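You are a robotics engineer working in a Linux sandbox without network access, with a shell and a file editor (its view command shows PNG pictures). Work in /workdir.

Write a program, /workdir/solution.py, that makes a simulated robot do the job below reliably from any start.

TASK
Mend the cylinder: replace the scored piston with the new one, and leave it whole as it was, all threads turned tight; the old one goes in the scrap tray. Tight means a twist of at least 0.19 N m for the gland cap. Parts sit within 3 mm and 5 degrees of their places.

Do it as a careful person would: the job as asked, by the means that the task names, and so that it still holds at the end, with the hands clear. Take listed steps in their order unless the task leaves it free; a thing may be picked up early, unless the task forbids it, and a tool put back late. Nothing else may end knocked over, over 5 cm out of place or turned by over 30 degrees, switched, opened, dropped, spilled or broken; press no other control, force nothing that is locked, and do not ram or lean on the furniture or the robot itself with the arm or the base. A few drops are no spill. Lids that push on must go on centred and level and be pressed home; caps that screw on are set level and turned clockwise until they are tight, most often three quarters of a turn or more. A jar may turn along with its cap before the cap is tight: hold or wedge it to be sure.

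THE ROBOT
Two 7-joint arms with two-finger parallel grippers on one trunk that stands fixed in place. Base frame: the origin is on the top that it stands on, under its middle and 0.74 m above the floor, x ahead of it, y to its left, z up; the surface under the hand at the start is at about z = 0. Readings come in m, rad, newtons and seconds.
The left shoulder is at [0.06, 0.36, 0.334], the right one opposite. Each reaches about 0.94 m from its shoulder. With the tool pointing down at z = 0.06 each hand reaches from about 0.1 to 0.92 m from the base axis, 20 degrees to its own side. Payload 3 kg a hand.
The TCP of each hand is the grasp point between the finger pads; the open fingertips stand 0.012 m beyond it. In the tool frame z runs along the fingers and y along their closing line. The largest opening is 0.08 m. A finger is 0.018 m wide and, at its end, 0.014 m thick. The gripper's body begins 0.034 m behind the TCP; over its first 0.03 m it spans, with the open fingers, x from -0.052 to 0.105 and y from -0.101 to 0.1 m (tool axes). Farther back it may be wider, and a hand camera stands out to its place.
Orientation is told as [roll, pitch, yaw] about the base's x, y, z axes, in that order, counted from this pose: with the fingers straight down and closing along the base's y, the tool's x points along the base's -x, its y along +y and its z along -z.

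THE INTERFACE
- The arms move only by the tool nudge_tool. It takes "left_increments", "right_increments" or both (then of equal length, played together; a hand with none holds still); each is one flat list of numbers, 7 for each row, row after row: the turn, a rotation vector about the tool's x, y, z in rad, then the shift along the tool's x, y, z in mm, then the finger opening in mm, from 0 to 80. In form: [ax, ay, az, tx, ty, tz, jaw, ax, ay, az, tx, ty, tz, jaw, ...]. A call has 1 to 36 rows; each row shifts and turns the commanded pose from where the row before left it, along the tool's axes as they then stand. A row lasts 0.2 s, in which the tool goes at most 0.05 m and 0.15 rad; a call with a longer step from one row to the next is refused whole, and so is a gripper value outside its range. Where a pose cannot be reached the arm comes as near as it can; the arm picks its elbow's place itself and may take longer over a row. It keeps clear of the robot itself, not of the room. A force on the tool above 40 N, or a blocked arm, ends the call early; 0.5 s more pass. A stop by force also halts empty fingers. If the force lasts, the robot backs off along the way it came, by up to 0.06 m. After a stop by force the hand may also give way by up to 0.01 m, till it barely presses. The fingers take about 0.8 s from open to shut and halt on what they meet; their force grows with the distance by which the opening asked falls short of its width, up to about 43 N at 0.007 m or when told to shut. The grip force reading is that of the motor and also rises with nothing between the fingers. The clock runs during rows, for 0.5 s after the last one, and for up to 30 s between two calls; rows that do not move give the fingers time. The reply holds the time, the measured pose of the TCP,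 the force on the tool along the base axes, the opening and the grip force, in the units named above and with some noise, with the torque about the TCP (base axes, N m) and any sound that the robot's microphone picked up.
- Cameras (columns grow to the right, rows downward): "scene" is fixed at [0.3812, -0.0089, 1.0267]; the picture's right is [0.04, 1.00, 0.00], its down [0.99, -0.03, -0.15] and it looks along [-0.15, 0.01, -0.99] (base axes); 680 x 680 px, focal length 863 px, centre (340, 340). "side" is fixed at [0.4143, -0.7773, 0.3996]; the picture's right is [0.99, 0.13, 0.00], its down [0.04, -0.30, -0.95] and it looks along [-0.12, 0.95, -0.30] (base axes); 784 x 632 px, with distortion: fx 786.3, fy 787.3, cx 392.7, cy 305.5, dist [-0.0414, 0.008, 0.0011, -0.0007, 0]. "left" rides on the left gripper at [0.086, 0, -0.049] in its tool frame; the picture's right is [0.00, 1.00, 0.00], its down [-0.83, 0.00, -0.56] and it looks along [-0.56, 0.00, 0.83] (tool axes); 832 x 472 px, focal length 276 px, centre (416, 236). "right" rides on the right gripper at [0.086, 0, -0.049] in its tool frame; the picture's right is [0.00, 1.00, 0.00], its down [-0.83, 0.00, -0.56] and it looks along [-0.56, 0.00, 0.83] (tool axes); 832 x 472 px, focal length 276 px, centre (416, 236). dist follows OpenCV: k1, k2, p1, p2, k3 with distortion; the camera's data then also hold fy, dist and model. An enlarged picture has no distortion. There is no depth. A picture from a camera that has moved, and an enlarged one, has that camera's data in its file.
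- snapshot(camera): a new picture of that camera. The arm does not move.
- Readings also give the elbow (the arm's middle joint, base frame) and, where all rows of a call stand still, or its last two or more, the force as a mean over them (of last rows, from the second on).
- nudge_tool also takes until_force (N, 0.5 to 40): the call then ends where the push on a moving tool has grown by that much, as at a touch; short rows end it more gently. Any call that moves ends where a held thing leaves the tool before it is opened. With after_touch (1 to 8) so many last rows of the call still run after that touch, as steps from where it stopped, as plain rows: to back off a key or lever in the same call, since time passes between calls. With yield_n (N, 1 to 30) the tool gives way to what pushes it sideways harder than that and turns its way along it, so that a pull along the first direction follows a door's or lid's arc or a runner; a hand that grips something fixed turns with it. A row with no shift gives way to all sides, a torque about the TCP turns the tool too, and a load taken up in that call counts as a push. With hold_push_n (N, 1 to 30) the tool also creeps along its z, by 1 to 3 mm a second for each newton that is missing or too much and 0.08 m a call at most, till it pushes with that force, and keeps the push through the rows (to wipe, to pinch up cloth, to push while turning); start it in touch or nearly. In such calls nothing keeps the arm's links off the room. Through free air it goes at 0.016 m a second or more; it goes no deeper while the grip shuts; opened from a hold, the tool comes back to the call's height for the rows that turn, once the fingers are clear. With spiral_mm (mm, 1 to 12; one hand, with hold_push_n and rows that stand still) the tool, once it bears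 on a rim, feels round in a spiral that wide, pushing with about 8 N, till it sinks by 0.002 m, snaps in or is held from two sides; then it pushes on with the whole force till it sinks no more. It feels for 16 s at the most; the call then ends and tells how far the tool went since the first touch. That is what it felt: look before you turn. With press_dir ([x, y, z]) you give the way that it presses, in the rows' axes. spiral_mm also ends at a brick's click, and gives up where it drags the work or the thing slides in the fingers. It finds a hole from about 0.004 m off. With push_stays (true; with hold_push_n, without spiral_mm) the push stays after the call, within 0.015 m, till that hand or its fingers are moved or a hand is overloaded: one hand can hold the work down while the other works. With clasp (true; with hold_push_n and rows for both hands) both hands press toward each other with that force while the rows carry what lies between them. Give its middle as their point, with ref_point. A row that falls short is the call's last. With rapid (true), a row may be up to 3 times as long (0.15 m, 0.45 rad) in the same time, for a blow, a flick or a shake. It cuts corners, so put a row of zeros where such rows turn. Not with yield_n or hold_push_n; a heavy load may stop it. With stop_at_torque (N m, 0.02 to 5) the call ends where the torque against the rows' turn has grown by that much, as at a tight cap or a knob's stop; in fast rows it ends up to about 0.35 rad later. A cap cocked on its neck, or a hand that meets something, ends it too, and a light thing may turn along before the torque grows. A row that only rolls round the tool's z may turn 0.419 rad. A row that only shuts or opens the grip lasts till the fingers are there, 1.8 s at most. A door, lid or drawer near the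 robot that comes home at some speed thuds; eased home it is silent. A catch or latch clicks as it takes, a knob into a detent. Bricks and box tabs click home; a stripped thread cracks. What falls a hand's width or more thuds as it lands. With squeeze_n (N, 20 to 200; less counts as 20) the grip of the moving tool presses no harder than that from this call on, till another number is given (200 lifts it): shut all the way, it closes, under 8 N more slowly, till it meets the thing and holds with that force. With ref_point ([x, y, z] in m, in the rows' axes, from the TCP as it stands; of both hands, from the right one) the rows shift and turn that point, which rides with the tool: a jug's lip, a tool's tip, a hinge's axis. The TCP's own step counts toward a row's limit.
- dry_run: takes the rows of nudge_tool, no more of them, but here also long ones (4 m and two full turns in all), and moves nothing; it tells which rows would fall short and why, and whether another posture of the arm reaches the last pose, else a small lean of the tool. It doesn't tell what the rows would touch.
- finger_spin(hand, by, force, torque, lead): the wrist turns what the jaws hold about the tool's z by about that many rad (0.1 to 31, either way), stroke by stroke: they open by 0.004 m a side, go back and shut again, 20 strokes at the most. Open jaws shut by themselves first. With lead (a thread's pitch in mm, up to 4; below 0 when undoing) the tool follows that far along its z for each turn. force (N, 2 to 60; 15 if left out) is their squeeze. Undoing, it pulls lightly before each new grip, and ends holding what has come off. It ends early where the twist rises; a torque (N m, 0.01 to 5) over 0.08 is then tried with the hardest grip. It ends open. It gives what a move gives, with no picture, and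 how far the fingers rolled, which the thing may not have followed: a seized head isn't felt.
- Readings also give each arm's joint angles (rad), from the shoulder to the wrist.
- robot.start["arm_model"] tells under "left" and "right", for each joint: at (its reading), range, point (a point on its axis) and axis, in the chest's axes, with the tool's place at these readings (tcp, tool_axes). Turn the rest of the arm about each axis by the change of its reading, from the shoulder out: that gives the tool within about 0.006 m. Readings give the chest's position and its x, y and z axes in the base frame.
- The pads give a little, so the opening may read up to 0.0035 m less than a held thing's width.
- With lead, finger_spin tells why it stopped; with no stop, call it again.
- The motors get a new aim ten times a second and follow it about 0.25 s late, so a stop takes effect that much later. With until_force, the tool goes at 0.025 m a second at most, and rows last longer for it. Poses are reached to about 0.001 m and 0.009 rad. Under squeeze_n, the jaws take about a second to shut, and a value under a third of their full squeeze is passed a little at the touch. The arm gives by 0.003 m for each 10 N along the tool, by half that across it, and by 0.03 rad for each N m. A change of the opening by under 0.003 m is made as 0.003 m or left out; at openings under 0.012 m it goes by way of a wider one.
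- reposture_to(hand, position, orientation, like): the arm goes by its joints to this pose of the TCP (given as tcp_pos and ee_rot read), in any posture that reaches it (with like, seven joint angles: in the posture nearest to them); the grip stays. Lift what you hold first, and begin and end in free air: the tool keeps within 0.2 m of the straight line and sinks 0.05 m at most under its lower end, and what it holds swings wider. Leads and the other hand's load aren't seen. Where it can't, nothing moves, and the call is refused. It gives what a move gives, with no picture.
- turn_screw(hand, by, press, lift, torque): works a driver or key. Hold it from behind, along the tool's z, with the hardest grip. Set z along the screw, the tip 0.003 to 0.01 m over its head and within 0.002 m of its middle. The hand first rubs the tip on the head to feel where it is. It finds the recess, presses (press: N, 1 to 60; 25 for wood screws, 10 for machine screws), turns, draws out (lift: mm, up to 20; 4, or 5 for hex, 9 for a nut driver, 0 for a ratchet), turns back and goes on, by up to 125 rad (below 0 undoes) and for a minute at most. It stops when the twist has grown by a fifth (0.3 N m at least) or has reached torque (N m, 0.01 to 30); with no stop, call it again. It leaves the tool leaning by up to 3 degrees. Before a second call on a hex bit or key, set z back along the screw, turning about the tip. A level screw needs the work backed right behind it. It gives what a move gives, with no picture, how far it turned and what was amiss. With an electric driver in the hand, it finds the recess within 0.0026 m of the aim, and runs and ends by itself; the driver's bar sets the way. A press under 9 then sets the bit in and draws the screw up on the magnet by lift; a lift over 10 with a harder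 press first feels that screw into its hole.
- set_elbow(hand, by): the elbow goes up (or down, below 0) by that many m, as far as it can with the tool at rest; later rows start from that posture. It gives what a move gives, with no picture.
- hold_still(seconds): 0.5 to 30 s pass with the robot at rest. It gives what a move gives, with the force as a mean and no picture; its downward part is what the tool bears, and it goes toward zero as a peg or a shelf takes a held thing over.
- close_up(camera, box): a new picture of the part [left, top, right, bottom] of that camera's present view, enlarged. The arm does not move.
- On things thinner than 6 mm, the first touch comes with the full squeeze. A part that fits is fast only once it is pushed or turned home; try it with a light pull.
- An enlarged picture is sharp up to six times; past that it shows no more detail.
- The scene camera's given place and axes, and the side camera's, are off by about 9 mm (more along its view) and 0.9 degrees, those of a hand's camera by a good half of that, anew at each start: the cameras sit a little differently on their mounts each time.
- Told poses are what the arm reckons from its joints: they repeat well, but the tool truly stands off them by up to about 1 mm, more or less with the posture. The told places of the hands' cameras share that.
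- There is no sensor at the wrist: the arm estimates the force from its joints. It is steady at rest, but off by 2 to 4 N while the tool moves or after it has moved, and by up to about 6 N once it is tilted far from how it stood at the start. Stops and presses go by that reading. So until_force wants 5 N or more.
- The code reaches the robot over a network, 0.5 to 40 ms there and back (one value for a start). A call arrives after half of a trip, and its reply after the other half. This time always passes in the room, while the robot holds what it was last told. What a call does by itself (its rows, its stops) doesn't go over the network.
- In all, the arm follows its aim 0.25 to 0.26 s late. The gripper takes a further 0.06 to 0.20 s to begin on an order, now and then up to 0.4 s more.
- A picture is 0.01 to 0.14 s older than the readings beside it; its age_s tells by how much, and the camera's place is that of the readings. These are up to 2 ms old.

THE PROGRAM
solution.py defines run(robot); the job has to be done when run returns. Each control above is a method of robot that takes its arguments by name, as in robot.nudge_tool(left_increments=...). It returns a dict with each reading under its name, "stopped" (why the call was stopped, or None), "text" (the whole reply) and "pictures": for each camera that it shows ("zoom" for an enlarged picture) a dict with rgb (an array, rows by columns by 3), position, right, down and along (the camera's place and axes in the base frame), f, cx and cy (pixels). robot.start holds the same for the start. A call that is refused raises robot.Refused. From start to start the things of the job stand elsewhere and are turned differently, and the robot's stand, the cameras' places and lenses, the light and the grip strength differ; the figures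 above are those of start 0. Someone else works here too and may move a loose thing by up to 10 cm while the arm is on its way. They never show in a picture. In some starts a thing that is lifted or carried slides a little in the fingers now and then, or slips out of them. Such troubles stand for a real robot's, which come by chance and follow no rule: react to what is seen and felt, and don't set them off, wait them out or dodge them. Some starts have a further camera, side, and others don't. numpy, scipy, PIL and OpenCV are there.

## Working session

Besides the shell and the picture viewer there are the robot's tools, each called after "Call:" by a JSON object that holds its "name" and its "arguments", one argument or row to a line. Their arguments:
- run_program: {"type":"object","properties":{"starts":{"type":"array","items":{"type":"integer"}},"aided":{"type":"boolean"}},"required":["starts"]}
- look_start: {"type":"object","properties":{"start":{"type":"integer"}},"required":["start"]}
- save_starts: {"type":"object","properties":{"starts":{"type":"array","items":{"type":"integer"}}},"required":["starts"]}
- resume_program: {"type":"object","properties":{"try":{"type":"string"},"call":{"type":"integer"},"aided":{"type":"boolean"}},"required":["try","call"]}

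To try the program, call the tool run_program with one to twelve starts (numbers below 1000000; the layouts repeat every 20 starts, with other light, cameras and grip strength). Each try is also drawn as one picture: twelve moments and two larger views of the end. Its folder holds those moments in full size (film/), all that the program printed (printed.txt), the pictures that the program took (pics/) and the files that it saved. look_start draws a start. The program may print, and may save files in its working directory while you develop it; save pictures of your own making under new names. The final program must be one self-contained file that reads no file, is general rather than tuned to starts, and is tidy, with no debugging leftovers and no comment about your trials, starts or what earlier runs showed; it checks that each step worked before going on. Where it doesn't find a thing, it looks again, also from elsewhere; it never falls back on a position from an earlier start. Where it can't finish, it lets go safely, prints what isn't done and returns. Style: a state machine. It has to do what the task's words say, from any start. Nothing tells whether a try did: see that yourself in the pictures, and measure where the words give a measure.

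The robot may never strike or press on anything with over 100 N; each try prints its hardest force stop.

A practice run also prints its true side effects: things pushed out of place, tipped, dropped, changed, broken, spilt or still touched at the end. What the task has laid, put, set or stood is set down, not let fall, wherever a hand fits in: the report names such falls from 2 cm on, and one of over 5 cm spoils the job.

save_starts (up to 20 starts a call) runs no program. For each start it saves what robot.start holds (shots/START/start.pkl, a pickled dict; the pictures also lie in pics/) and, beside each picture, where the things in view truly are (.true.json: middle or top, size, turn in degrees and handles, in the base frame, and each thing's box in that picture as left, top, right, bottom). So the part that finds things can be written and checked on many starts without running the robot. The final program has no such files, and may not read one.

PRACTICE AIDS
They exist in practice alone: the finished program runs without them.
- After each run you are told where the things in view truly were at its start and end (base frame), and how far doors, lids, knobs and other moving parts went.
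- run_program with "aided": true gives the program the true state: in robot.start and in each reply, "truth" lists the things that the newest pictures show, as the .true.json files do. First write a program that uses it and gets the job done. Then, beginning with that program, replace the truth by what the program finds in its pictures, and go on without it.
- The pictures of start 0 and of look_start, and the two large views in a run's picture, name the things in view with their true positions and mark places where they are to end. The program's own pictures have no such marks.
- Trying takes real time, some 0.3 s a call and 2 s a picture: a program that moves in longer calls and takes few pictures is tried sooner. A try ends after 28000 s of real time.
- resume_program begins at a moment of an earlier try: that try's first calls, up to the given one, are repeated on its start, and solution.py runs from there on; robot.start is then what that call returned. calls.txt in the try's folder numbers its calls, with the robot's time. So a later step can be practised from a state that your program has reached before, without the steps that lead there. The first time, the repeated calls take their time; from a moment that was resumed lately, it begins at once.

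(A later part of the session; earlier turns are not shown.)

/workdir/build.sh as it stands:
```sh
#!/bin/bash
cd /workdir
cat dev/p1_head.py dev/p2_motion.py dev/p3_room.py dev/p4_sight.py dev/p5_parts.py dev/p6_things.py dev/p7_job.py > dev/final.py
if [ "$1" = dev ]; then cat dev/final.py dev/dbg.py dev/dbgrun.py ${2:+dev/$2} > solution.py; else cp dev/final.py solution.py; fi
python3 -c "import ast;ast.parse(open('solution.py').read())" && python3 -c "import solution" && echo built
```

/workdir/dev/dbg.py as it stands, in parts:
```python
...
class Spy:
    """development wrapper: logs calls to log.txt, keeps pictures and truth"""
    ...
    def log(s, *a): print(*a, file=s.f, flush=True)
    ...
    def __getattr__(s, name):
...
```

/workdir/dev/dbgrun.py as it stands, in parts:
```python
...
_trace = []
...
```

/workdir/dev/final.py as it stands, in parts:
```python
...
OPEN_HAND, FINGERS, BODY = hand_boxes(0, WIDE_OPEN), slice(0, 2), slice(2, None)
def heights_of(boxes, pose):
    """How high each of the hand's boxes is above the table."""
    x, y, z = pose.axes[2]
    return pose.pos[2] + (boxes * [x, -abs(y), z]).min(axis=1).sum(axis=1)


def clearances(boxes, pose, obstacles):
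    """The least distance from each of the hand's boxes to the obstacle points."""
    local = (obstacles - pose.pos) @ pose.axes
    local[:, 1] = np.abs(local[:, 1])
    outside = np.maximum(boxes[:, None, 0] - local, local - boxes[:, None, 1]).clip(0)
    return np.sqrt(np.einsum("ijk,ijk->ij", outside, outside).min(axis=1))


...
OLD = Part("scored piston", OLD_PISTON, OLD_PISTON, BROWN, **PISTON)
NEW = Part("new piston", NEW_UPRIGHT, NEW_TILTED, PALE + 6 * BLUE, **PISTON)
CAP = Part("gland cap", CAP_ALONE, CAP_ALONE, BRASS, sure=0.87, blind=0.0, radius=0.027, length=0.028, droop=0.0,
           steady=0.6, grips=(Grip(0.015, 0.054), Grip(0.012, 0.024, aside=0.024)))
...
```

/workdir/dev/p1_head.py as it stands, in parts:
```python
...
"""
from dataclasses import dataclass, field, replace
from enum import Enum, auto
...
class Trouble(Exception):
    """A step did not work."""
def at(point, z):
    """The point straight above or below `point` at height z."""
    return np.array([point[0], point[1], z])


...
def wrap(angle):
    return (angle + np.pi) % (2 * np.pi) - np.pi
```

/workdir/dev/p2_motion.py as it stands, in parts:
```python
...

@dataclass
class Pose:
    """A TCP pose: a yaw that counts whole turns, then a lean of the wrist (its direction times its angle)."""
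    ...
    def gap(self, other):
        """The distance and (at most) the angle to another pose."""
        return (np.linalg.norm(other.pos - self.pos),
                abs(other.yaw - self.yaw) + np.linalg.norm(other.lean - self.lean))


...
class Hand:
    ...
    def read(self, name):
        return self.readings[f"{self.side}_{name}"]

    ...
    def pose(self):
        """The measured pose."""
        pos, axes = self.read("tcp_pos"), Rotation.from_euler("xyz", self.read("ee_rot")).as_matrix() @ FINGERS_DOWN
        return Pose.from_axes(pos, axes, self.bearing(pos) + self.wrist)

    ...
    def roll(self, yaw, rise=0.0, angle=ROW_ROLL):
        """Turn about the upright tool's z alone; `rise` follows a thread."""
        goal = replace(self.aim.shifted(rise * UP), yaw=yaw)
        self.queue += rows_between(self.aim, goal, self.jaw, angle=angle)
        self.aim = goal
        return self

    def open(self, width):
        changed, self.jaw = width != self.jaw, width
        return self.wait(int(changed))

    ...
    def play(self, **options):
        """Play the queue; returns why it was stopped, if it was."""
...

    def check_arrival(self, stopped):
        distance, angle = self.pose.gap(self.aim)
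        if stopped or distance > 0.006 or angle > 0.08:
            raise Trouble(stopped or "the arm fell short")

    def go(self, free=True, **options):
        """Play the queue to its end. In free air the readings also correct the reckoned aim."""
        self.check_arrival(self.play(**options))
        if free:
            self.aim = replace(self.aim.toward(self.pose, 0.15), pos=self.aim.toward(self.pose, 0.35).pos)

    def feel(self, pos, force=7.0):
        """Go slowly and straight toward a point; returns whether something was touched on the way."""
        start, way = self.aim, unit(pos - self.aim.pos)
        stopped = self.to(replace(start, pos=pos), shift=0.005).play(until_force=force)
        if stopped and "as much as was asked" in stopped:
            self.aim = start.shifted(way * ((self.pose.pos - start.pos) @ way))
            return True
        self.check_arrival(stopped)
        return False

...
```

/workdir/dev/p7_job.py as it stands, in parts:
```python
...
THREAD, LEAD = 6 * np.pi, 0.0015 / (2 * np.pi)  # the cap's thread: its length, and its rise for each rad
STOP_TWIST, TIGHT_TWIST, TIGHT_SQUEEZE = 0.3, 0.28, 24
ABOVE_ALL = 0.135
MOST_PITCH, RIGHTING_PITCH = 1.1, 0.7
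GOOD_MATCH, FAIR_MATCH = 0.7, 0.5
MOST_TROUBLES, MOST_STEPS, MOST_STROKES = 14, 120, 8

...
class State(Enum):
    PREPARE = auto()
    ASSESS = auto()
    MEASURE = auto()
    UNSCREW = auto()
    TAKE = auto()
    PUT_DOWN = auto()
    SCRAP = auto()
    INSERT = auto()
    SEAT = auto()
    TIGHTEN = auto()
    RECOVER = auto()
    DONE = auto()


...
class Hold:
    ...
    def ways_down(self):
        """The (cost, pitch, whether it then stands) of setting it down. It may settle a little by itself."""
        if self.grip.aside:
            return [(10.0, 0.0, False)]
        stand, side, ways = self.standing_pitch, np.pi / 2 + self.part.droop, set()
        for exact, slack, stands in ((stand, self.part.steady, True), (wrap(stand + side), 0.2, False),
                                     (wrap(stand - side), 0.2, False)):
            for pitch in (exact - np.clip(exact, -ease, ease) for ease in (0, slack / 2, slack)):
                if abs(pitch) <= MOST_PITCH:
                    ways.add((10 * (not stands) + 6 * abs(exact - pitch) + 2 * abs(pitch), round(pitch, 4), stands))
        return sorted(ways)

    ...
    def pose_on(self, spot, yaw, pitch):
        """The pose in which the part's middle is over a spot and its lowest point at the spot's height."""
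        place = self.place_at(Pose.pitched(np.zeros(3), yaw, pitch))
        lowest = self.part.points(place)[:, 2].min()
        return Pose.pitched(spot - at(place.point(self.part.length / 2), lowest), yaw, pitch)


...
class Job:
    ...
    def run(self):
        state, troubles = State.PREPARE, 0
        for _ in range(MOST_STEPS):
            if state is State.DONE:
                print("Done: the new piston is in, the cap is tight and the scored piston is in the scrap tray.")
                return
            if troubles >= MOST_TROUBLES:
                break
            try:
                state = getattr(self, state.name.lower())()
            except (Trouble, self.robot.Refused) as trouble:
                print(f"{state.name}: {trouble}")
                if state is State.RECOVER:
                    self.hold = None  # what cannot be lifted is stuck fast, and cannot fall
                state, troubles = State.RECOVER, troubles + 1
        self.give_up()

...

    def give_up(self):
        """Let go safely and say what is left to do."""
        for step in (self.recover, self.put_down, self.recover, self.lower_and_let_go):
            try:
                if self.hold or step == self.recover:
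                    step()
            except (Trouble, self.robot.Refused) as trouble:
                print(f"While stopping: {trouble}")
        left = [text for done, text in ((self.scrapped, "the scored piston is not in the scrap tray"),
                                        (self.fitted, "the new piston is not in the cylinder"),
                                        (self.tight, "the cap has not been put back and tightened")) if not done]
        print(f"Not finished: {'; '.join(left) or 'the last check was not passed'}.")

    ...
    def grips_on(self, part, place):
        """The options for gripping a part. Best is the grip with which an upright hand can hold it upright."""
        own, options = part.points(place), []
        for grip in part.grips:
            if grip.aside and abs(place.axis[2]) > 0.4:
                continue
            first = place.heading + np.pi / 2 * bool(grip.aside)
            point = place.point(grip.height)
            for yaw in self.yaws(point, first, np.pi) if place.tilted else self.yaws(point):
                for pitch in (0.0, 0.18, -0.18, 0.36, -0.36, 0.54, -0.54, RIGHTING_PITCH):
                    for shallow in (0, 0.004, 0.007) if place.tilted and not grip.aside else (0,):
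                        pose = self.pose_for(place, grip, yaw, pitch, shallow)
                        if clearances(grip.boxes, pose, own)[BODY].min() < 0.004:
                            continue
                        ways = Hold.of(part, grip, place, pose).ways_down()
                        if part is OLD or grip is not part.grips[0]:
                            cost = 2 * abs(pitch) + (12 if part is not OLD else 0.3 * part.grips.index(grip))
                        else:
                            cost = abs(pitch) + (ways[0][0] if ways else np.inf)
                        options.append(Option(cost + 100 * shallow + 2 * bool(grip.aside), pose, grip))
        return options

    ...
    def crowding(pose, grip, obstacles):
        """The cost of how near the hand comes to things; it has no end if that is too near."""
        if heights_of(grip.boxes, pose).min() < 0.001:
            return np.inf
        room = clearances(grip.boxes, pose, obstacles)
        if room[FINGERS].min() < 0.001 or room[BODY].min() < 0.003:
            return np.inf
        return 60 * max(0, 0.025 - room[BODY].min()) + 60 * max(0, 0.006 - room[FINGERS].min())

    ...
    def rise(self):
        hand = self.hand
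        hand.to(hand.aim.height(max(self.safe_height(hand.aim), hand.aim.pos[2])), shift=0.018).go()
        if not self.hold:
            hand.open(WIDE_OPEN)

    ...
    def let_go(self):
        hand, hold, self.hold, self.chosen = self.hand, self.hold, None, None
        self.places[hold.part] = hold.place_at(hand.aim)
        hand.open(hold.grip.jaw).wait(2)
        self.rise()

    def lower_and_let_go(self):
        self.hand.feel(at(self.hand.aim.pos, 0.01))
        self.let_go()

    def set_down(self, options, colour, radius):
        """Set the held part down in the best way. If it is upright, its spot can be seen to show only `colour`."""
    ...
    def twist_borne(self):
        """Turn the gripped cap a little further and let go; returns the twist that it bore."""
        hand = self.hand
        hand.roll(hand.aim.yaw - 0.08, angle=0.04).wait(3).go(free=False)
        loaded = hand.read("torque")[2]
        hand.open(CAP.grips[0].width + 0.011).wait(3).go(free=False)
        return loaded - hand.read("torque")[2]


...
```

```bash
cd /workdir && mkdir -p dev/v2 && cp dev/p?_*.py dev/v2/ && python3 - <<'EOF'
import re
def sub(f, a, b, n=1):
    s = open(f).read(); assert s.count(a) >= 1, (f, a); assert n != 1 or s.count(a) == 1, (f, a, s.count(a)); open(f, "w").write(s.replace(a, b))
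m, j = "dev/p2_motion.py", "dev/p7_job.py"
sub(m, '''    def check_arrival(self, stopped):
        distance, angle = self.pose.gap(self.aim)
        if stopped or distance > 0.006 or angle > 0.08:
            raise Trouble(stopped or "the arm fell short")

    def go(self, free=True, **options):
        """Play the queue to its end. In free air the readings also correct the reckoned aim."""
        self.check_arrival(self.play(**options))
        if free:
''', '''    def check_arrival(self, stopped, slack=0.006):
        distance, angle = self.pose.gap(self.aim)
        if stopped or distance > slack or angle > 0.08:
            raise Trouble(stopped or "the arm fell short")

    def go(self, free=True, slack=0.006, **options):
        """Play the queue to its end. In free air the readings also correct the reckoned aim."""
        self.check_arrival(self.play(**options), slack)
        if free and self.pose.gap(self.aim)[0] > 0.003:
            self.aim = self.pose
        elif free:
''')
sub(m, "shift=0.005).play(until_force", "shift=0.003).play(until_force")
sub(j, '''    RECOVER = auto()
''', '''    RECOVER = auto()
    RELEASE = auto()
''')
sub(j, '''                if state is State.RECOVER:
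                    self.hold = None  # what cannot be lifted is stuck fast, and cannot fall
                state, troubles = State.RECOVER, troubles + 1
''', '''                state = State.RELEASE if state is State.RECOVER and self.hold else State.RECOVER
                troubles += 1
''')
sub(j, '''    def give_up(self):
        """Let go safely and say what is left to do."""
        for step in (self.recover, self.put_down, self.recover, self.lower_and_let_go):
''', '''    def release(self):
        """Lower what cannot be carried away till it rests on something, and let go of it."""
        hand = self.hand
        hand.queue, hand.aim = [], hand.pose
        with suppress(Trouble):
            hand.feel(at(hand.aim.pos, 0.01))
        hand.aim = hand.pose
        self.let_go()
        return State.ASSESS

    def give_up(self):
        """Let go safely and say what is left to do."""
        for step in (self.recover, self.put_down, self.recover, self.release):
''')
sub(j, '''    def lower_and_let_go(self):
        self.hand.feel(at(self.hand.aim.pos, 0.01))
        self.let_go()

''', '')
sub(j, "shift=0.018).go()", "shift=0.018).go(slack=0.012)")
sub("dev/p1_head.py", "from dataclasses import", "from contextlib import suppress\nfrom dataclasses import")
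sub(j, "hand.roll(hand.aim.yaw - 0.08, angle=0.04)", "hand.roll(hand.aim.yaw - 0.16, angle=0.04)")
sub(j, "STOP_TWIST, TIGHT_TWIST, TIGHT_SQUEEZE = 0.3, 0.28, 24", "STOP_TWIST, TIGHT_TWIST, TIGHT_SQUEEZE = 0.3, 0.32, 24")
sub(j, '''        stand, side, ways = self.standing_pitch, np.pi / 2 + self.part.droop, set()
        for exact, slack, stands in ((stand, self.part.steady, True), (wrap(stand + side), 0.2, False),
                                     (wrap(stand - side), 0.2, False)):
            for pitch in (exact - np.clip(exact, -ease, ease) for ease in (0, slack / 2, slack)):
                if abs(pitch) <= MOST_PITCH:
''', '''        stand, side, ways = self.standing_pitch, np.pi / 2 + self.part.droop, set()
        for exact, slack, stands in ((stand, self.part.steady, True), (wrap(stand + side), 0.24, False),
                                     (wrap(stand - side), 0.24, False)):
            for pitch in (exact - np.clip(exact, -ease, ease) for ease in np.linspace(0, slack, 4)):
                if abs(pitch) <= MOST_PITCH and clears_table(self.grip, self.pose_on(np.zeros(3), 0, pitch)):
''')
sub(j, '''        if heights_of(grip.boxes, pose).min() < 0.001:
            return np.inf
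''', '''        if not clears_table(grip, pose):
            return np.inf
''')
sub(j, '''@dataclass
class Hold:''', '''def clears_table(grip, pose):
    return heights_of(grip.boxes, pose).min() > 0.001


@dataclass
class Hold:''')
sub(j, "for pitch in (0.0, 0.18, -0.18, 0.36, -0.36, 0.54, -0.54, RIGHTING_PITCH):", "for pitch in GRIP_PITCHES:")
sub(j, "if place.tilted and not grip.aside else (0,):", "if not (place.upright or grip.aside) else (0,):")
sub(j, '''                        if clearances(grip.boxes, pose, own)[BODY].min() < 0.004:''', '''                        if not clears_table(grip, pose) or clearances(grip.boxes, pose, own)[BODY].min() < 0.004:''')
sub(j, "MOST_PITCH, RIGHTING_PITCH = 1.1, 0.7\n", "MOST_PITCH, RIGHTING_PITCH = 1.1, 0.7\nGRIP_PITCHES = (0.0, 0.18, -0.18, 0.36, -0.36, 0.45, -0.45, 0.6, RIGHTING_PITCH, 0.8, 0.95)\n")
EOF
./build.sh dev && python3 /tmp/b.py 2>&1 | grep -v "XXX Stop\|^==" | sed 's/np.float64//g' | cut -c1-230
```

```text
built
-- new piston [ 0.3225 -0.158   0.0199] [ 0.97  0.17 -0.15]
    choose  cost 15.08 pos [ 0.3332 -0.1561  0.0393] yaw -1.40 pitch 0.45 grip (0.011, 0.022) then None 
  ways [(10.0, 0.0, False)] 0.3
    choose  cost 12.05 pos [ 0.3733 -0.1829  0.0381] yaw -3.93 pitch 0.00 grip (0.011, 0.022) then -2.42 
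   0.8
-- new piston [ 0.272 -0.144  0.017] [0.62 0.74 0.27]
    choose  cost 13.63 pos [ 0.2788 -0.1359  0.02  ] yaw -2.27 pitch 0.70 grip (0.011, 0.036) then None 
  ways [((10.554582807849428), (0.2773), False), ((10.874582807849428), (0.1973), False), ((11.194582807849429), (0.1173), False), ((11.514582807849427), (0.0373), False)] 0.2
    choose  cost 12.45 pos [ 0.3756 -0.2     0.0197] yaw 0.00 pitch 0.28 grip (0.011, 0.036) then -3.14 
   2.7
-- new piston [ 0.3    -0.3     0.0199] [ 0.97  0.17 -0.15]
    choose  cost 3.97 pos [ 0.3779 -0.2864  0.0172] yaw 0.17 pitch 0.45 grip (0.08, 0.014) then None 
  ways [((3.5007400747907167), (-1.0304), True), ((10.900852578799077), (0.4504), False), ((11.220852578799077), (0.3704), False), ((11.540852578799077), (0.2904), False), ((11.860852578799076), (0.2104), False)] 0.3
    choose  cost 5.16 pos [ 0.3386 -0.2     0.0828] yaw 0.00 pitch -1.03 grip (0.08, 0.014) then None 
   3.8
-- new piston [ 0.276 -0.196  0.   ] [0. 0. 1.]
    choose  cost 0.00 pos [ 0.276 -0.196  0.08 ] yaw 0.00 pitch 0.00 grip (0.08, 0.014) then None 
  ways [((0.0), (0.0), True)] 0.3
    choose  cost 1.66 pos [ 0.34 -0.2   0.08] yaw 0.00 pitch 0.00 grip (0.08, 0.014) then None 
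   0.9
    choose  cost 0.06 pos [ 0.335 -0.05   0.106] yaw 0.00 pitch 0.00 grip (0.08, 0.014) then None 
   0.9
-- scored piston [ 0.335 -0.05   0.026] [0. 0. 1.]
    choose  cost 0.06 pos [ 0.335 -0.05   0.106] yaw 0.00 pitch 0.00 grip (0.08, 0.014) then None 
  ways [((0.0), (0.0), True)] 0.3
    choose  cost 0.00 pos [0.37  0.17  0.084] yaw 0.00 pitch 0.00 grip (0.08, 0.014) then None 
   0.4
-- scored piston [0.3    0.07   0.0199] [ 0.97  0.17 -0.15]
    choose  cost 3.44 pos [0.3107 0.0719 0.0393] yaw -1.40 pitch 0.00 grip (0.011, 0.022) then None 
  ways [(10.0, 0.0, False)] 0.3
    choose  cost 10.00 pos [0.37   0.1344 0.0447] yaw 0.00 pitch 0.00 grip (0.011, 0.022) then None 
   0.3
-- gland cap [ 0.3 -0.2  0. ] [0. 0. 1.]
    choose  cost 0.14 pos [ 0.3   -0.2    0.015] yaw -1.18 pitch 0.00 grip (0.015, 0.054) then None 
  ways [((0.0), (0.0), True)] 0.2
    choose  cost 1.55 pos [ 0.18  -0.04   0.015] yaw 0.00 pitch 0.00 grip (0.015, 0.054) then None 
   0.9
    choose  cost 1.23 pos [ 0.335  -0.05    0.0935] yaw 0.00 pitch 0.00 grip (0.015, 0.054) then None 
   0.9
-- gland cap [ 0.3   -0.2    0.026] [-0. -0. -1.]
    choose  cost 13.37 pos [ 0.3    -0.2     0.0172] yaw 0.39 pitch -0.45 grip (0.015, 0.054) then None 
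  ways [((12.881592653589795), (0.9608), False), ((13.201592653589794), (0.8808), False)] 0.4
    choose  cost 15.66 pos [ 0.3848 -0.322   0.029 ] yaw -0.39 pitch 0.96 grip (0.015, 0.054) then -3.53 
   1.5
-- gland cap [ 0.3   -0.2    0.027] [0.54 0.84 0.  ]
    choose  cost 6.93 pos [ 0.3081 -0.1874  0.027 ] yaw -2.14 pitch 0.00 grip (0.015, 0.054) then None 
  ways [((5.541592653589793), (0.9708), True), ((10.0), (0.0), False)] 0.1
    choose  cost 7.29 pos [ 0.1802 -0.0395  0.0275] yaw -1.96 pitch 0.97 grip (0.015, 0.054) then None 
   1.3
```

```bash
cd /workdir && cat > dev/chaos.py <<'EOF'


SEED, ODDS = 1, dict(cap=0.85, old=0.6, new=0.85)
def CHAOS(job, spy):
    rng = np.random.default_rng([SEED] + [int(abs(x) * 1e4) for x in spy.start["left_tcp_pos"] + spy.start["right_tcp_pos"]])
    plan = {}
    for key, part in (("cap", CAP), ("old", OLD), ("new", NEW)):
        if rng.random() < ODDS[key]: plan[part] = int(rng.integers(5, 15))
    late_cap = rng.random() < 0.5
    spy.log("chaos plan", {p.name: n for p, n in plan.items()}, "late cap", late_cap)
    real = Spy.__getattr__(spy, "nudge_tool")
    def nudge(**kw):
        part = job.hold and job.hold.part
        if part in plan and set(kw) == {"left_increments"} and (part is not CAP or job.fitted == late_cap):
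            rows = np.reshape(kw["left_increments"], (-1, 7)).copy()
            moving = np.flatnonzero(np.abs(rows[:, :6]).max(axis=1) > 0)
            k = plan[part]
            if k < len(moving) or (len(moving) and spy.tag not in ("take", "unscrew")):
                k = moving[min(k, len(moving) - 1)]
                del plan[part]
                rows[k:, 6] = job.hold.grip.width * 1000 + 14
                rows = np.vstack([rows[:k + 3], [[0] * 6 + [rows[k, 6]]] * 2, [[0] * 7] * 2])
                spy.log("   CHAOS drop", part.name, "row", k); _trace.append("DROP")
                r = dict(real(left_increments=rows[:36].ravel().tolist())); r["stopped"] = "the held thing left the tool (injected)"
                return r
            plan[part] -= len(moving)
        return real(**kw)
    spy.nudge_tool = nudge
EOF
./build.sh dev chaos.py
```

```text
built
```

Call:
{"name": "run_program", "arguments": {
  "starts": [5,6,7,9,10,11,12,13,14,15,16,18],
  "aided": true
}}

```text
start 5: the program ran to its end; ended at 389 s after 507 calls; force stops 0; side effects: cc piston old was dropped, not set down; picture: runs/015_start5/film.png
truly, at the start (base frame, m): new piston middle [0.34, -0.274, 0.047], turned -86.0 degrees; gland cap middle [0.235, -0.1, 0.087], turned -90.0 degrees; scored piston middle [0.235, -0.1, 0.073], turned -90.0 degrees; scrap tray top [0.27, 0.12, 0.004], turned -90.0 degrees; leaflet middle [0.54, -0.179, 0.133], turned -99.0 degrees; scrap tray middle [0.27, 0.12, 0.018], turned -90.0 degrees
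truly, at the end (base frame, m): new piston middle [0.34, -0.274, 0.047], turned -86.0 degrees; gland cap middle [0.354, -0.053, 0.013], turned -5.0 degrees; scored piston middle [0.27, 0.118, 0.051], turned -94.0 degrees; scrap tray top [0.27, 0.12, 0.004], turned -90.0 degrees; leaflet middle [0.54, -0.179, 0.133], turned -99.0 degrees; scrap tray middle [0.27, 0.12, 0.018], turned -90.0 degrees
PUT_DOWN: the held thing left the tool (injected)
SCRAP: the held thing left the tool (injected)
ASSESS: the scored piston is nowhere to be seen
ASSESS: the scored piston is nowhere to be seen
ASSESS: the scored piston is nowhere to be seen
ASSESS: the scored piston is nowhere to be seen
ASSESS: the scored piston is nowhere to be seen
ASSESS: the scored piston is nowhere to be seen
ASSESS: the scored piston is nowhere to be seen
ASSESS: the scored piston is nowhere to be seen
ASSESS: the scored piston is nowhere to be seen
ASSESS: the scored piston is nowhere to be seen
ASSESS: the scored piston is nowhere to be seen
ASSESS: the scored piston is nowhere to be seen
Not finished: the scored piston is not in the scrap tray; the new piston is not in the cylinder; the cap has not been put back and tightened.
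prep asse meas unsc put_ DROP reco asse take scra DROP reco asse reco asse reco asse reco asse reco asse reco asse reco asse reco asse reco asse reco asse reco asse reco asse reco reco calls 507 t 389.5

start 6: the program ran to its end; ended at 311 s after 201 calls; force stops 0; side effects: none; picture: runs/015_start6/film.png
truly, at the start (base frame, m): new piston middle [0.286, -0.237, 0.047], turned -153.0 degrees; gland cap middle [0.285, 0.0, 0.087], turned -90.0 degrees; scored piston middle [0.285, 0.0, 0.073], turned -90.0 degrees; scrap tray top [0.32, 0.22, 0.004], turned -90.0 degrees; leaflet middle [0.6, 0.05, 0.133], turned -106.0 degrees; scrap tray middle [0.32, 0.22, 0.018], turned -90.0 degrees
truly, at the end (base frame, m): new piston middle [0.285, 0.0, 0.073], turned 112.0 degrees; gland cap middle [0.285, 0.0, 0.087], turned -80.0 degrees; scored piston middle [0.342, 0.222, 0.051], turned -90.0 degrees; scrap tray top [0.32, 0.22, 0.004], turned -90.0 degrees; leaflet middle [0.6, 0.05, 0.133], turned -106.0 degrees; scrap tray middle [0.32, 0.22, 0.018], turned -90.0 degrees
PUT_DOWN: the held thing left the tool (injected)
INSERT: the held thing left the tool (injected)
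Done: the new piston is in, the cap is tight and the scored piston is in the scrap tray.
prep asse meas unsc put_ DROP reco asse take scra asse take inse DROP reco asse take put_ asse take put_ asse take inse asse take seat tigh tw0.27 tw0.89 asse calls 201 t 311.2

start 7: the program ran to its end; ended at 439 s after 409 calls; force stops 0; side effects: none; picture: runs/015_start7/film.png
truly, at the start (base frame, m): new piston middle [0.313, -0.177, 0.047], turned 158.0 degrees; gland cap middle [0.335, -0.05, 0.087], turned -90.0 degrees; scored piston middle [0.335, -0.05, 0.073], turned -90.0 degrees; scrap tray top [0.37, 0.17, 0.004], turned -90.0 degrees; leaflet middle [0.644, 0.017, 0.133], turned -92.0 degrees; scrap tray middle [0.37, 0.17, 0.018], turned -90.0 degrees
truly, at the end (base frame, m): new piston middle [0.335, -0.24, 0.014], turned 177.0 degrees; gland cap middle [0.165, -0.041, 0.013], turned -73.0 degrees; scored piston middle [0.368, 0.18, 0.018], turned 21.0 degrees; scrap tray top [0.372, 0.173, 0.004], turned -90.0 degrees; leaflet middle [0.644, 0.017, 0.133], turned -92.0 degrees
PUT_DOWN: the held thing left the tool (injected)
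SCRAP: the held thing left the tool (injected)
TAKE: stopped in row 8 (left hand): the held thing left the tool; the commanded pose is now the measured one
TAKE: the scored piston is not where it was
TAKE: the scored piston is not where it was
TAKE: the scored piston is not where it was
TAKE: the scored piston is not where it was
TAKE: the scored piston is not where it was
TAKE: the scored piston is not where it was
TAKE: the scored piston is not where it was
TAKE: stopped in row 4 (left hand): the held thing left the tool; the commanded pose is now the measured one
TAKE: the held thing left the tool (injected)
TAKE: stopped in row 8 (left hand): the held thing left the tool; the commanded pose is now the measured one
TAKE: stopped in row 4 (left hand): the held thing left the tool; the commanded pose is now the measured one
Not finished: the new piston is not in the cylinder; the cap has not been put back and tightened.
prep asse meas unsc put_ DROP reco asse take scra DROP reco asse take reco asse take reco asse take reco asse take reco asse take reco asse take reco asse take reco asse take reco asse take scra asse take reco asse take DROP reco asse take put_ asse take reco asse take reco reco calls 409 t 438.6

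start 9: the program ran to its end; ended at 495 s after 327 calls; force stops 0; side effects: none; picture: runs/015_start9/film.png
truly, at the start (base frame, m): new piston middle [0.363, -0.161, 0.047], turned 96.0 degrees; gland cap middle [0.335, -0.05, 0.087], turned -90.0 degrees; scored piston middle [0.335, -0.05, 0.073], turned -90.0 degrees; scrap tray top [0.37, 0.17, 0.004], turned -90.0 degrees; leaflet middle [0.593, -0.168, 0.133], turned -93.0 degrees; scrap tray middle [0.37, 0.17, 0.018], turned -90.0 degrees
truly, at the end (base frame, m): new piston middle [0.335, -0.05, 0.073], turned 101.0 degrees; gland cap middle [0.335, -0.05, 0.087], turned -49.0 degrees; scored piston middle [0.371, 0.173, 0.051], turned -91.0 degrees; scrap tray top [0.37, 0.17, 0.004], turned -90.0 degrees; scrap tray middle [0.37, 0.17, 0.018], turned -90.0 degrees; leaflet middle [0.593, -0.168, 0.133], turned -93.0 degrees
PUT_DOWN: the held thing left the tool (injected)
TAKE: stopped in row 5 (left hand): the held thing left the tool; the commanded pose is now the measured one
TAKE: the held thing left the tool (injected)
TAKE: stopped in row 4 (left hand): the held thing left the tool; the commanded pose is now the measured one
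TAKE: the held thing left the tool (injected)
TAKE: the gland cap is not where it was
SEAT: stopped in row 4 (left hand): the held thing left the tool; the commanded pose is now the measured one
TAKE: the arm fell short
Done: the new piston is in, the cap is tight and the scored piston is in the scrap tray.
prep asse meas unsc put_ DROP reco asse take reco asse take DROP reco asse take scra asse take reco asse take DROP reco asse take inse asse take reco asse take seat reco asse take put_ asse take reco asse take put_ asse take put_ asse take put_ asse take seat tigh tw0.47 asse calls 327 t 494.5

start 10: the program ran to its end; ended at 425 s after 487 calls; force stops 0; side effects: cc piston old was dropped, not set down; picture: runs/015_start10/film.png
truly, at the start (base frame, m): new piston middle [0.415, -0.124, 0.047], turned 164.0 degrees; gland cap middle [0.335, -0.05, 0.087], turned -90.0 degrees; scored piston middle [0.335, -0.05, 0.073], turned -90.0 degrees; scrap tray top [0.37, 0.17, 0.004], turned -90.0 degrees; leaflet middle [0.594, 0.007, 0.133], turned -83.0 degrees; scrap tray middle [0.37, 0.17, 0.018], turned -90.0 degrees
truly, at the end (base frame, m): new piston middle [0.415, -0.124, 0.047], turned 164.0 degrees; gland cap middle [0.179, -0.041, 0.013], turned -11.0 degrees; scored piston middle [0.365, 0.118, 0.051], turned -90.0 degrees; scrap tray top [0.37, 0.167, 0.004], turned -90.0 degrees; leaflet middle [0.594, 0.007, 0.133], turned -83.0 degrees; scrap tray middle [0.37, 0.167, 0.018], turned -90.0 degrees
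SCRAP: the held thing left the tool (injected)
TAKE: the scored piston is not where it was
TAKE: the scored piston is not where it was
TAKE: the scored piston is not where it was
TAKE: the scored piston is not where it was
TAKE: the scored piston is not where it was
TAKE: the scored piston is not where it was
TAKE: the scored piston is not where it was
TAKE: the scored piston is not where it was
TAKE: the scored piston is not where it was
TAKE: the scored piston is not where it was
ASSESS: the scored piston is nowhere to be seen
TAKE: the scored piston is not where it was
ASSESS: the scored piston is nowhere to be seen
Not finished: the scored piston is not in the scrap tray; the new piston is not in the cylinder; the cap has not been put back and tightened.
prep asse meas unsc put_ asse take scra DROP reco asse take reco asse take reco asse take reco asse take reco asse take reco asse take reco asse take reco asse take reco asse take reco asse take reco asse reco asse take reco asse reco reco calls 487 t 424.5

start 11: the program ran to its end; ended at 308 s after 230 calls; force stops 0; side effects: cc piston old was dropped, not set down; picture: runs/015_start11/film.png
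truly, at the start (base frame, m): new piston middle [0.38, -0.256, 0.047], turned -132.0 degrees; gland cap middle [0.285, -0.1, 0.087], turned -90.0 degrees; scored piston middle [0.285, -0.1, 0.073], turned -90.0 degrees; scrap tray top [0.32, 0.12, 0.004], turned -90.0 degrees; leaflet middle [0.576, -0.061, 0.133], turned -103.0 degrees; scrap tray middle [0.32, 0.12, 0.018], turned -90.0 degrees
truly, at the end (base frame, m): new piston middle [0.285, -0.1, 0.073], turned -124.0 degrees; gland cap middle [0.285, -0.1, 0.087], turned -21.0 degrees; scored piston middle [0.32, 0.122, 0.018], turned 136.0 degrees; scrap tray top [0.32, 0.118, 0.004], turned -90.0 degrees; scrap tray middle [0.32, 0.118, 0.018], turned -90.0 degrees; leaflet middle [0.576, -0.061, 0.133], turned -103.0 degrees
PUT_DOWN: the held thing left the tool (injected)
SCRAP: the held thing left the tool (injected)
TAKE: the scored piston is not where it was
TAKE: the scored piston is not where it was
TAKE: stopped in row 6 (left hand): the held thing left the tool; the commanded pose is now the measured one
TAKE: the held thing left the tool (injected)
TAKE: stopped in row 5 (left hand): the held thing left the tool; the commanded pose is now the measured one
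Done: the new piston is in, the cap is tight and the scored piston is in the scrap tray.
prep asse meas unsc put_ DROP reco asse take scra DROP reco asse take reco asse take reco asse take scra asse take reco asse take DROP reco asse take reco asse take inse asse take seat tigh tw0.45 asse calls 230 t 307.8

start 12: the program ran to its end; ended at 259 s after 166 calls; force stops 0; side effects: none; picture: runs/015_start12/film.png
truly, at the start (base frame, m): new piston middle [0.446, -0.182, 0.047], turned 90.0 degrees; gland cap middle [0.335, -0.05, 0.087], turned -90.0 degrees; scored piston middle [0.335, -0.05, 0.073], turned -90.0 degrees; scrap tray top [0.37, 0.17, 0.004], turned -90.0 degrees; leaflet middle [0.631, -0.156, 0.133], turned -97.0 degrees; scrap tray middle [0.37, 0.17, 0.018], turned -90.0 degrees
truly, at the end (base frame, m): new piston middle [0.335, -0.05, 0.073], turned 90.0 degrees; gland cap middle [0.335, -0.05, 0.087], turned -56.0 degrees; scored piston middle [0.373, 0.173, 0.051], turned -91.0 degrees; scrap tray top [0.37, 0.17, 0.004], turned -90.0 degrees; scrap tray middle [0.37, 0.17, 0.018], turned -90.0 degrees; leaflet middle [0.631, -0.156, 0.133], turned -97.0 degrees
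TAKE: the held thing left the tool (injected)
TAKE: the gland cap is not where it was
SEAT: the held thing left the tool (injected)
Done: the new piston is in, the cap is tight and the scored piston is in the scrap tray.
prep asse meas unsc put_ asse take scra asse take DROP reco asse take inse asse take reco asse take seat DROP reco asse take seat tigh tw0.58 asse calls 166 t 258.6

start 13: the program ran to its end; ended at 599 s after 437 calls; force stops 0; side effects: cc gland was dropped, not set down; cc piston was dropped, not set down; picture: runs/015_start13/film.png
truly, at the start (base frame, m): new piston middle [0.23, -0.202, 0.047], turned 123.0 degrees; gland cap middle [0.335, -0.05, 0.087], turned -90.0 degrees; scored piston middle [0.335, -0.05, 0.073], turned -90.0 degrees; scrap tray top [0.37, 0.17, 0.004], turned -90.0 degrees; leaflet middle [0.513, -0.179, 0.133], turned -92.0 degrees; scrap tray middle [0.37, 0.17, 0.018], turned -90.0 degrees
truly, at the end (base frame, m): new piston middle [0.335, -0.05, 0.073], turned -172.0 degrees; gland cap middle [0.179, -0.04, 0.013], turned -145.0 degrees; scored piston middle [0.375, 0.171, 0.051], turned -90.0 degrees; scrap tray top [0.37, 0.17, 0.004], turned -90.0 degrees; scrap tray middle [0.37, 0.17, 0.018], turned -90.0 degrees; leaflet middle [0.513, -0.179, 0.133], turned -92.0 degrees
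PUT_DOWN: the held thing left the tool (injected)
TAKE: the held thing left the tool (injected)
SEAT: the hand has no way to get there with the gland cap
SEAT: the hand has no way to get there with the gland cap
TAKE: the gland cap is not where it was
SEAT: the hand has no way to get there with the gland cap
SEAT: the hand has no way to get there with the gland cap
SEAT: the hand has no way to get there with the gland cap
SEAT: the hand has no way to get there with the gland cap
SEAT: the hand has no way to get there with the gland cap
SEAT: the hand has no way to get there with the gland cap
SEAT: the hand has no way to get there with the gland cap
SEAT: the hand has no way to get there with the gland cap
SEAT: the hand has no way to get there with the gland cap
Not finished: the cap has not been put back and tightened.
prep asse meas unsc put_ DROP reco asse take scra asse take DROP reco asse take put_ asse take put_ asse take inse asse take seat reco asse put_ asse take seat reco asse put_ asse take reco asse take seat reco asse put_ asse take seat reco asse put_ asse take seat reco asse put_ asse take seat reco asse put_ asse take seat reco asse put_ asse take seat reco asse put_ asse take seat reco asse put_ asse take seat reco asse put_ asse take seat reco put_ reco calls 437 t 598.9

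start 14: the program ran to its end; ended at 454 s after 358 calls; force stops 0; side effects: none; picture: runs/015_start14/film.png
truly, at the start (base frame, m): new piston middle [0.249, -0.195, 0.047], turned 17.0 degrees; gland cap middle [0.235, -0.1, 0.087], turned -90.0 degrees; scored piston middle [0.235, -0.1, 0.073], turned -90.0 degrees; scrap tray top [0.27, 0.12, 0.004], turned -90.0 degrees; leaflet middle [0.521, -0.02, 0.133], turned -83.0 degrees; scrap tray middle [0.27, 0.12, 0.018], turned -90.0 degrees
truly, at the end (base frame, m): new piston middle [0.235, -0.1, 0.073], turned 61.0 degrees; gland cap middle [0.235, -0.1, 0.087], turned -115.0 degrees; scored piston middle [0.273, 0.124, 0.051], turned -90.0 degrees; scrap tray top [0.27, 0.12, 0.004], turned -90.0 degrees; leaflet middle [0.521, -0.02, 0.133], turned -83.0 degrees; scrap tray middle [0.27, 0.12, 0.018], turned -90.0 degrees
INSERT: the held thing left the tool (injected)
The new piston is not on the table: feeling for it in the bore.
TAKE: the fingers missed the new piston
The new piston is not on the table: feeling for it in the bore.
TAKE: the fingers missed the new piston
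The new piston is not on the table: feeling for it in the bore.
TAKE: the fingers missed the new piston
SEAT: the held thing left the tool (injected)
Done: the new piston is in, the cap is tight and the scored piston is in the scrap tray.
prep asse meas unsc put_ asse take scra asse take inse DROP reco asse take put_ asse take reco asse take reco asse take reco asse take put_ asse take inse asse take seat DROP reco asse take seat tigh tw0.73 asse calls 358 t 454.0

start 15: the program ran to its end; ended at 363 s after 492 calls; force stops 0; side effects: cc piston old was dropped, not set down; picture: runs/015_start15/film.png
truly, at the start (base frame, m): new piston middle [0.406, -0.198, 0.047], turned 57.0 degrees; gland cap middle [0.335, -0.05, 0.087], turned -90.0 degrees; scored piston middle [0.335, -0.05, 0.073], turned -90.0 degrees; scrap tray top [0.37, 0.17, 0.004], turned -90.0 degrees; leaflet middle [0.639, 0.047, 0.133], turned -103.0 degrees; scrap tray middle [0.37, 0.17, 0.018], turned -90.0 degrees
truly, at the end (base frame, m): new piston middle [0.406, -0.198, 0.047], turned 57.0 degrees; gland cap middle [0.18, -0.04, 0.013], turned -9.0 degrees; scored piston middle [0.375, 0.188, 0.051], turned -90.0 degrees; scrap tray top [0.37, 0.17, 0.004], turned -90.0 degrees; leaflet middle [0.639, 0.047, 0.133], turned -103.0 degrees; scrap tray middle [0.37, 0.17, 0.018], turned -90.0 degrees
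SCRAP: the held thing left the tool (injected)
ASSESS: the scored piston is nowhere to be seen
ASSESS: the scored piston is nowhere to be seen
ASSESS: the scored piston is nowhere to be seen
TAKE: the scored piston is not where it was
ASSESS: the scored piston is nowhere to be seen
ASSESS: the scored piston is nowhere to be seen
ASSESS: the scored piston is nowhere to be seen
ASSESS: the scored piston is nowhere to be seen
ASSESS: the scored piston is nowhere to be seen
TAKE: the scored piston is not where it was
ASSESS: the scored piston is nowhere to be seen
ASSESS: the scored piston is nowhere to be seen
ASSESS: the scored piston is nowhere to be seen
Not finished: the scored piston is not in the scrap tray; the new piston is not in the cylinder; the cap has not been put back and tightened.
prep asse meas unsc put_ asse take scra DROP reco asse reco asse reco asse reco asse take reco asse reco asse reco asse reco asse reco asse reco asse take reco asse reco asse reco asse reco reco calls 492 t 363.0

start 16: the program ran to its end; ended at 496 s after 343 calls; force stops 0; side effects: none; picture: runs/015_start16/film.png
truly, at the start (base frame, m): new piston middle [0.364, -0.177, 0.047], turned 0.0 degrees; gland cap middle [0.335, -0.05, 0.087], turned -90.0 degrees; scored piston middle [0.335, -0.05, 0.073], turned -90.0 degrees; scrap tray top [0.37, 0.17, 0.004], turned -90.0 degrees; leaflet middle [0.626, 0.064, 0.133], turned -87.0 degrees; scrap tray middle [0.37, 0.17, 0.018], turned -90.0 degrees
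truly, at the end (base frame, m): new piston middle [0.335, -0.05, 0.073], turned -122.0 degrees; gland cap middle [0.335, -0.05, 0.087], turned -29.0 degrees; scored piston middle [0.371, 0.173, 0.051], turned -90.0 degrees; scrap tray top [0.37, 0.17, 0.004], turned -90.0 degrees; scrap tray middle [0.37, 0.17, 0.018], turned -90.0 degrees; leaflet middle [0.626, 0.064, 0.133], turned -87.0 degrees
INSERT: the held thing left the tool (injected)
The new piston is not on the table: feeling for it in the bore.
TAKE: the fingers missed the new piston
The new piston is not on the table: feeling for it in the bore.
TAKE: the fingers missed the new piston
The new piston is not on the table: feeling for it in the bore.
TAKE: the fingers missed the new piston
TAKE: the held thing left the tool (injected)
Done: the new piston is in, the cap is tight and the scored piston is in the scrap tray.
prep asse meas unsc put_ asse take scra asse take inse DROP reco asse take reco asse take reco asse take reco asse take put_ asse take put_ asse take inse asse take DROP reco asse take seat tigh tw0.01 tw0.27 tw0.70 asse calls 343 t 495.6

start 18: the program ran to its end; ended at 550 s after 536 calls; force stops 0; side effects: cc piston old was dropped, not set down; picture: runs/015_start18/film.png
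truly, at the start (base frame, m): new piston middle [0.449, -0.025, 0.047], turned -172.0 degrees; gland cap middle [0.335, 0.0, 0.087], turned -90.0 degrees; scored piston middle [0.335, 0.0, 0.073], turned -90.0 degrees; scrap tray top [0.37, 0.22, 0.004], turned -90.0 degrees; leaflet middle [0.609, -0.077, 0.133], turned -87.0 degrees; scrap tray middle [0.37, 0.22, 0.018], turned -90.0 degrees
truly, at the end (base frame, m): new piston middle [0.233, 0.013, 0.014], turned 179.0 degrees; gland cap middle [0.152, 0.078, 0.013], turned 123.0 degrees; scored piston middle [0.368, 0.22, 0.051], turned -90.0 degrees; scrap tray top [0.37, 0.22, 0.004], turned -90.0 degrees; scrap tray middle [0.37, 0.22, 0.018], turned -90.0 degrees; leaflet middle [0.609, -0.077, 0.133], turned -87.0 degrees
UNSCREW: stopped in row 3 (left hand): the held thing left the tool; the commanded pose is now the measured one
UNSCREW: the held thing left the tool (injected)
SCRAP: the held thing left the tool (injected)
ASSESS: the scored piston is nowhere to be seen
ASSESS: the scored piston is nowhere to be seen
ASSESS: the scored piston is nowhere to be seen
ASSESS: the scored piston is nowhere to be seen
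ASSESS: the scored piston is nowhere to be seen
ASSESS: the scored piston is nowhere to be seen
INSERT: the held thing left the tool (injected)
PUT_DOWN: the arm fell short
TAKE: stopped in row 6 (left hand): the held thing left the tool; the commanded pose is now the measured one
TAKE: stopped in row 5 (left hand): the held thing left the tool; the commanded pose is now the measured one
TAKE: stopped in row 6 (left hand): the held thing left the tool; the commanded pose is now the measured one
Not finished: the new piston is not in the cylinder; the cap has not been put back and tightened.
prep asse meas unsc reco asse unsc DROP reco asse unsc put_ asse take scra DROP reco asse reco asse reco asse reco asse reco asse reco asse reco asse take scra asse take inse DROP reco asse take put_ asse take put_ reco asse put_ asse take reco asse take reco asse take reco reco calls 536 t 549.6
```

```bash
cd /workdir && cat > dev/lg.sh <<'EOF'
#!/bin/bash
# compact log: lg.sh run from to
grep -v "dry_run\|close_up\|snapshot" /workdir/runs/$1/log.txt | sed -e "s/; the commanded pose is now the measured one//; s/ (left hand)//; s/ q7 [-0-9.]*//; s/ Tz [-0-9.]*//; s/'//g; s/  */ /g" | sed -n "${2:-1},${3:-9999}p" | cut -c1-${4:-190}
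EOF
chmod +x dev/lg.sh; dev/lg.sh 015_start13 | grep -n "==\|XXX\|CHAOS\|!!!\|choose\|jointly\|thud" | sed -n 1,95p
```

```text
2:== prepare wanted None cpu 0.4
4:== assess wanted None cpu 0.4
19:== measure wanted new piston cpu 5.8
25:== unscrew wanted new piston cpu 6.3
49:== put_down wanted new piston cpu 6.8
50: choose cost 1.57 pos [ 0.18 -0.04 0.016] yaw 0.39 pitch 0.00 grip (0.015, 0.054) then None 
51: CHAOS drop gland cap row 4
52:51 l t 84.8 [0.1802, -0.0399, 0.1519] [0.0, 0.004, 0.394] F [-0.8, -1.6, 0.4] op 0.0 31.8 [head pan, tilt: [0.089, 1.066], heard: thud]
53: !!! gland cap world [ 0.335 -0.05 0.148] -> [ 0.197 -0.038 0.013] rel [ 0.001 -0. 0.004] -> [-0.017 -0.005 0.139] tilt 0 yaw -141.0
54: XXX Trouble(the held thing left the tool (injected))
55:== recover wanted new piston cpu 7.2
57:== assess wanted new piston cpu 7.2
62:== take wanted scored piston cpu 7.9
63: choose cost 0.06 pos [ 0.3359 -0.0492 0.106 ] yaw 0.00 pitch 0.00 grip (0.08, 0.014) then None 
69:== scrap wanted scored piston cpu 8.3
70: choose cost 0.00 pos [0.3751 0.1714 0.084 ] yaw 0.00 pitch 0.00 grip (0.08, 0.014) then None 
75:== assess wanted scored piston cpu 8.4
80:== take wanted new piston cpu 9.3
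81: choose cost 0.00 pos [ 0.2317 -0.2032 0.08 ] yaw 0.00 pitch 0.00 grip (0.08, 0.014) then None 
88: CHAOS drop new piston row 7
89:83 l t 128.7 [0.2328, -0.2024, 0.2154] [-0.002, -0.003, -0.002] F [-2.5, -0.3, 0.3] op 0.0 35.7 [head pan, tilt: [0.089, 1.066], heard: thud]
90: !!! new piston world [ 0.23 -0.203 0.047] -> [ 0.267 -0.28 0.014] rel [ 0.003 -0. 0.033] -> [-0.034 -0.077 0.202] tilt 99 yaw -103.0
91: XXX Trouble(the held thing left the tool (injected))
92:== recover wanted new piston cpu 9.8
94:== assess wanted new piston cpu 9.8
104: fit_jointly new piston foot [ 0.2488 -0.2383 0.0205] axis [ 0.44 -0.89 -0.14] tilt 98 score 0.82 centre [ 0.2693 -0.28 0.0139]
106:== take wanted new piston cpu 13.9
107: choose cost 10.13 pos [ 0.2838 -0.3093 0.0145] yaw -1.11 pitch 0.00 grip (0.08, 0.014) then None 
115:== put_down wanted new piston cpu 14.4
116: choose cost 12.24 pos [0.1873 0.08 0.0147] yaw -3.14 pitch 0.01 grip (0.08, 0.014) then -3.14 
121:== assess wanted new piston cpu 15.4
131: fit_jointly new piston foot [0.2706 0.0806 0.0214] axis [-0.99 0.01 -0.15] tilt 99 score 0.81 centre [0.2241 0.081 0.0143]
133:== take wanted new piston cpu 20.0
134: choose cost 3.21 pos [0.1915 0.0812 0.0173] yaw -3.15 pitch 0.80 grip (0.08, 0.014) then None 
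144:== put_down wanted new piston cpu 20.6
145: choose cost 3.93 pos [0.212 0.08 0.0788] yaw 0.00 pitch -0.92 grip (0.08, 0.014) then None 
147: !!! new piston world [0.22 0.082 0.149] -> [0.219 0.08 0.181] rel [ 0.02 -0. 0.025] -> [ 0.022 -0. 0.025] tilt 0 yaw -172.0
151:== assess wanted new piston cpu 23.4
156:== take wanted new piston cpu 24.2
157: choose cost 0.00 pos [0.223 0.0794 0.08 ] yaw 0.00 pitch 0.00 grip (0.08, 0.014) then None 
165:== insert wanted new piston cpu 24.6
166: choose cost 0.06 pos [ 0.3359 -0.0492 0.106 ] yaw 0.00 pitch 0.00 grip (0.08, 0.014) then None 
170: !!! new piston world [ 0.334 -0.05 0.088] -> [ 0.335 -0.05 0.073] rel [ 0.003 -0. 0.034] -> [ 0.001 -0. 0.074] tilt 0 yaw -172.0
171:== assess wanted new piston cpu 24.6
175:== take wanted gland cap cpu 25.2
176: choose cost 0.00 pos [ 0.2001 -0.038 0.015 ] yaw 0.00 pitch 0.00 grip (0.015, 0.054) then None 
186:== seat wanted gland cap cpu 26.0
187: XXX Trouble(the hand has no way to get there with the gland cap)
188:== recover wanted gland cap cpu 26.0
191:== assess wanted gland cap cpu 26.0
193: !!! gland cap world [ 0.197 -0.038 0.148] -> [ 0.3 -0.029 0.358] rel [0.001 0. 0.002] -> [0.001 0. 0.002] tilt 10 yaw -141.0
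194:== put_down wanted gland cap cpu 26.1
195: choose cost 1.56 pos [ 0.18 -0.04 0.015] yaw 0.00 pitch 0.00 grip (0.015, 0.054) then None 
197: !!! gland cap world [ 0.3 -0.029 0.358] -> [ 0.179 -0.041 0.148] rel [0.001 0. 0.002] -> [ 0.001 -0. 0.002] tilt 1 yaw -141.0
201:== assess wanted gland cap cpu 26.5
205:== take wanted gland cap cpu 27.2
206: choose cost 0.00 pos [ 0.1809 -0.0403 0.015 ] yaw 0.00 pitch 0.00 grip (0.015, 0.054) then None 
216:== seat wanted gland cap cpu 28.0
217: XXX Trouble(the hand has no way to get there with the gland cap)
218:== recover wanted gland cap cpu 28.0
220:== assess wanted gland cap cpu 28.0
222: !!! gland cap world [ 0.178 -0.04 0.149] -> [ 0.299 -0.03 0.358] rel [ 0.001 -0. 0.001] -> [0.001 0. 0.002] tilt 10 yaw -142.0
223:== put_down wanted gland cap cpu 28.0
224: choose cost 1.56 pos [ 0.18 -0.04 0.015] yaw 0.00 pitch 0.00 grip (0.015, 0.054) then None 
226: !!! gland cap world [ 0.299 -0.031 0.358] -> [ 0.179 -0.04 0.148] rel [ 0.001 -0.001 0.002] -> [0.001 0. 0.002] tilt 0 yaw -142.0
230:== assess wanted gland cap cpu 28.6
234:== take wanted gland cap cpu 29.2
235: choose cost 0.00 pos [ 0.1819 -0.0402 0.015 ] yaw 0.00 pitch 0.00 grip (0.015, 0.054) then None 
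237: !!! gland cap world [ 0.179 -0.04 0.013] -> [ 0.23 -0.023 0.013] rel [ 0.058 -0.01 0.363] -> [-0.048 0.017 0.054] tilt 0 yaw -142.0
239: XXX Trouble(the gland cap is not where it was)
240:== recover wanted gland cap cpu 29.6
243:== assess wanted gland cap cpu 29.7
247:== take wanted gland cap cpu 30.3
248: choose cost 0.64 pos [ 0.2327 -0.0233 0.015 ] yaw -0.39 pitch 0.00 grip (0.015, 0.054) then None 
258:== seat wanted gland cap cpu 31.0
259: XXX Trouble(the hand has no way to get there with the gland cap)
260:== recover wanted gland cap cpu 31.0
263:== assess wanted gland cap cpu 31.0
265: !!! gland cap world [ 0.229 -0.022 0.148] -> [ 0.298 -0.03 0.359] rel [0.002 0. 0.002] -> [0.002 0. 0.002] tilt 10 yaw -120.0
266:== put_down wanted gland cap cpu 31.1
267: choose cost 1.60 pos [ 0.18 -0.04 0.015] yaw -0.39 pitch 0.00 grip (0.015, 0.054) then None 
269: !!! gland cap world [ 0.298 -0.03 0.359] -> [ 0.178 -0.04 0.148] rel [0.002 0. 0.002] -> [ 0.001 -0. 0.002] tilt 0 yaw -143.0
273:== assess wanted gland cap cpu 31.5
277:== take wanted gland cap cpu 32.1
278: choose cost 0.04 pos [ 0.1811 -0.0403 0.015 ] yaw -0.39 pitch 0.00 grip (0.015, 0.054) then None 
286:== seat wanted gland cap cpu 32.7
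287: XXX Trouble(the hand has no way to get there with the gland cap)
288:== recover wanted gland cap cpu 32.7
291:== assess wanted gland cap cpu 32.7
293: !!! gland cap world [ 0.178 -0.04 0.148] -> [ 0.3 -0.03 0.359] rel [ 0.001 -0. 0.002] -> [ 0.001 -0. 0.001] tilt 11 yaw -119.0
294:== put_down wanted gland cap cpu 32.7
295: choose cost 1.60 pos [ 0.18 -0.04 0.015] yaw -0.39 pitch 0.00 grip (0.015, 0.054) then None 
297: !!! gland cap world [ 0.3 -0.03 0.359] -> [ 0.179 -0.04 0.149] rel [ 0.001 -0. 0.001] -> [ 0. -0. 0.001] tilt 0 yaw -142.0
301:== assess wanted gland cap cpu 33.2
305:== take wanted gland cap cpu 33.8
```

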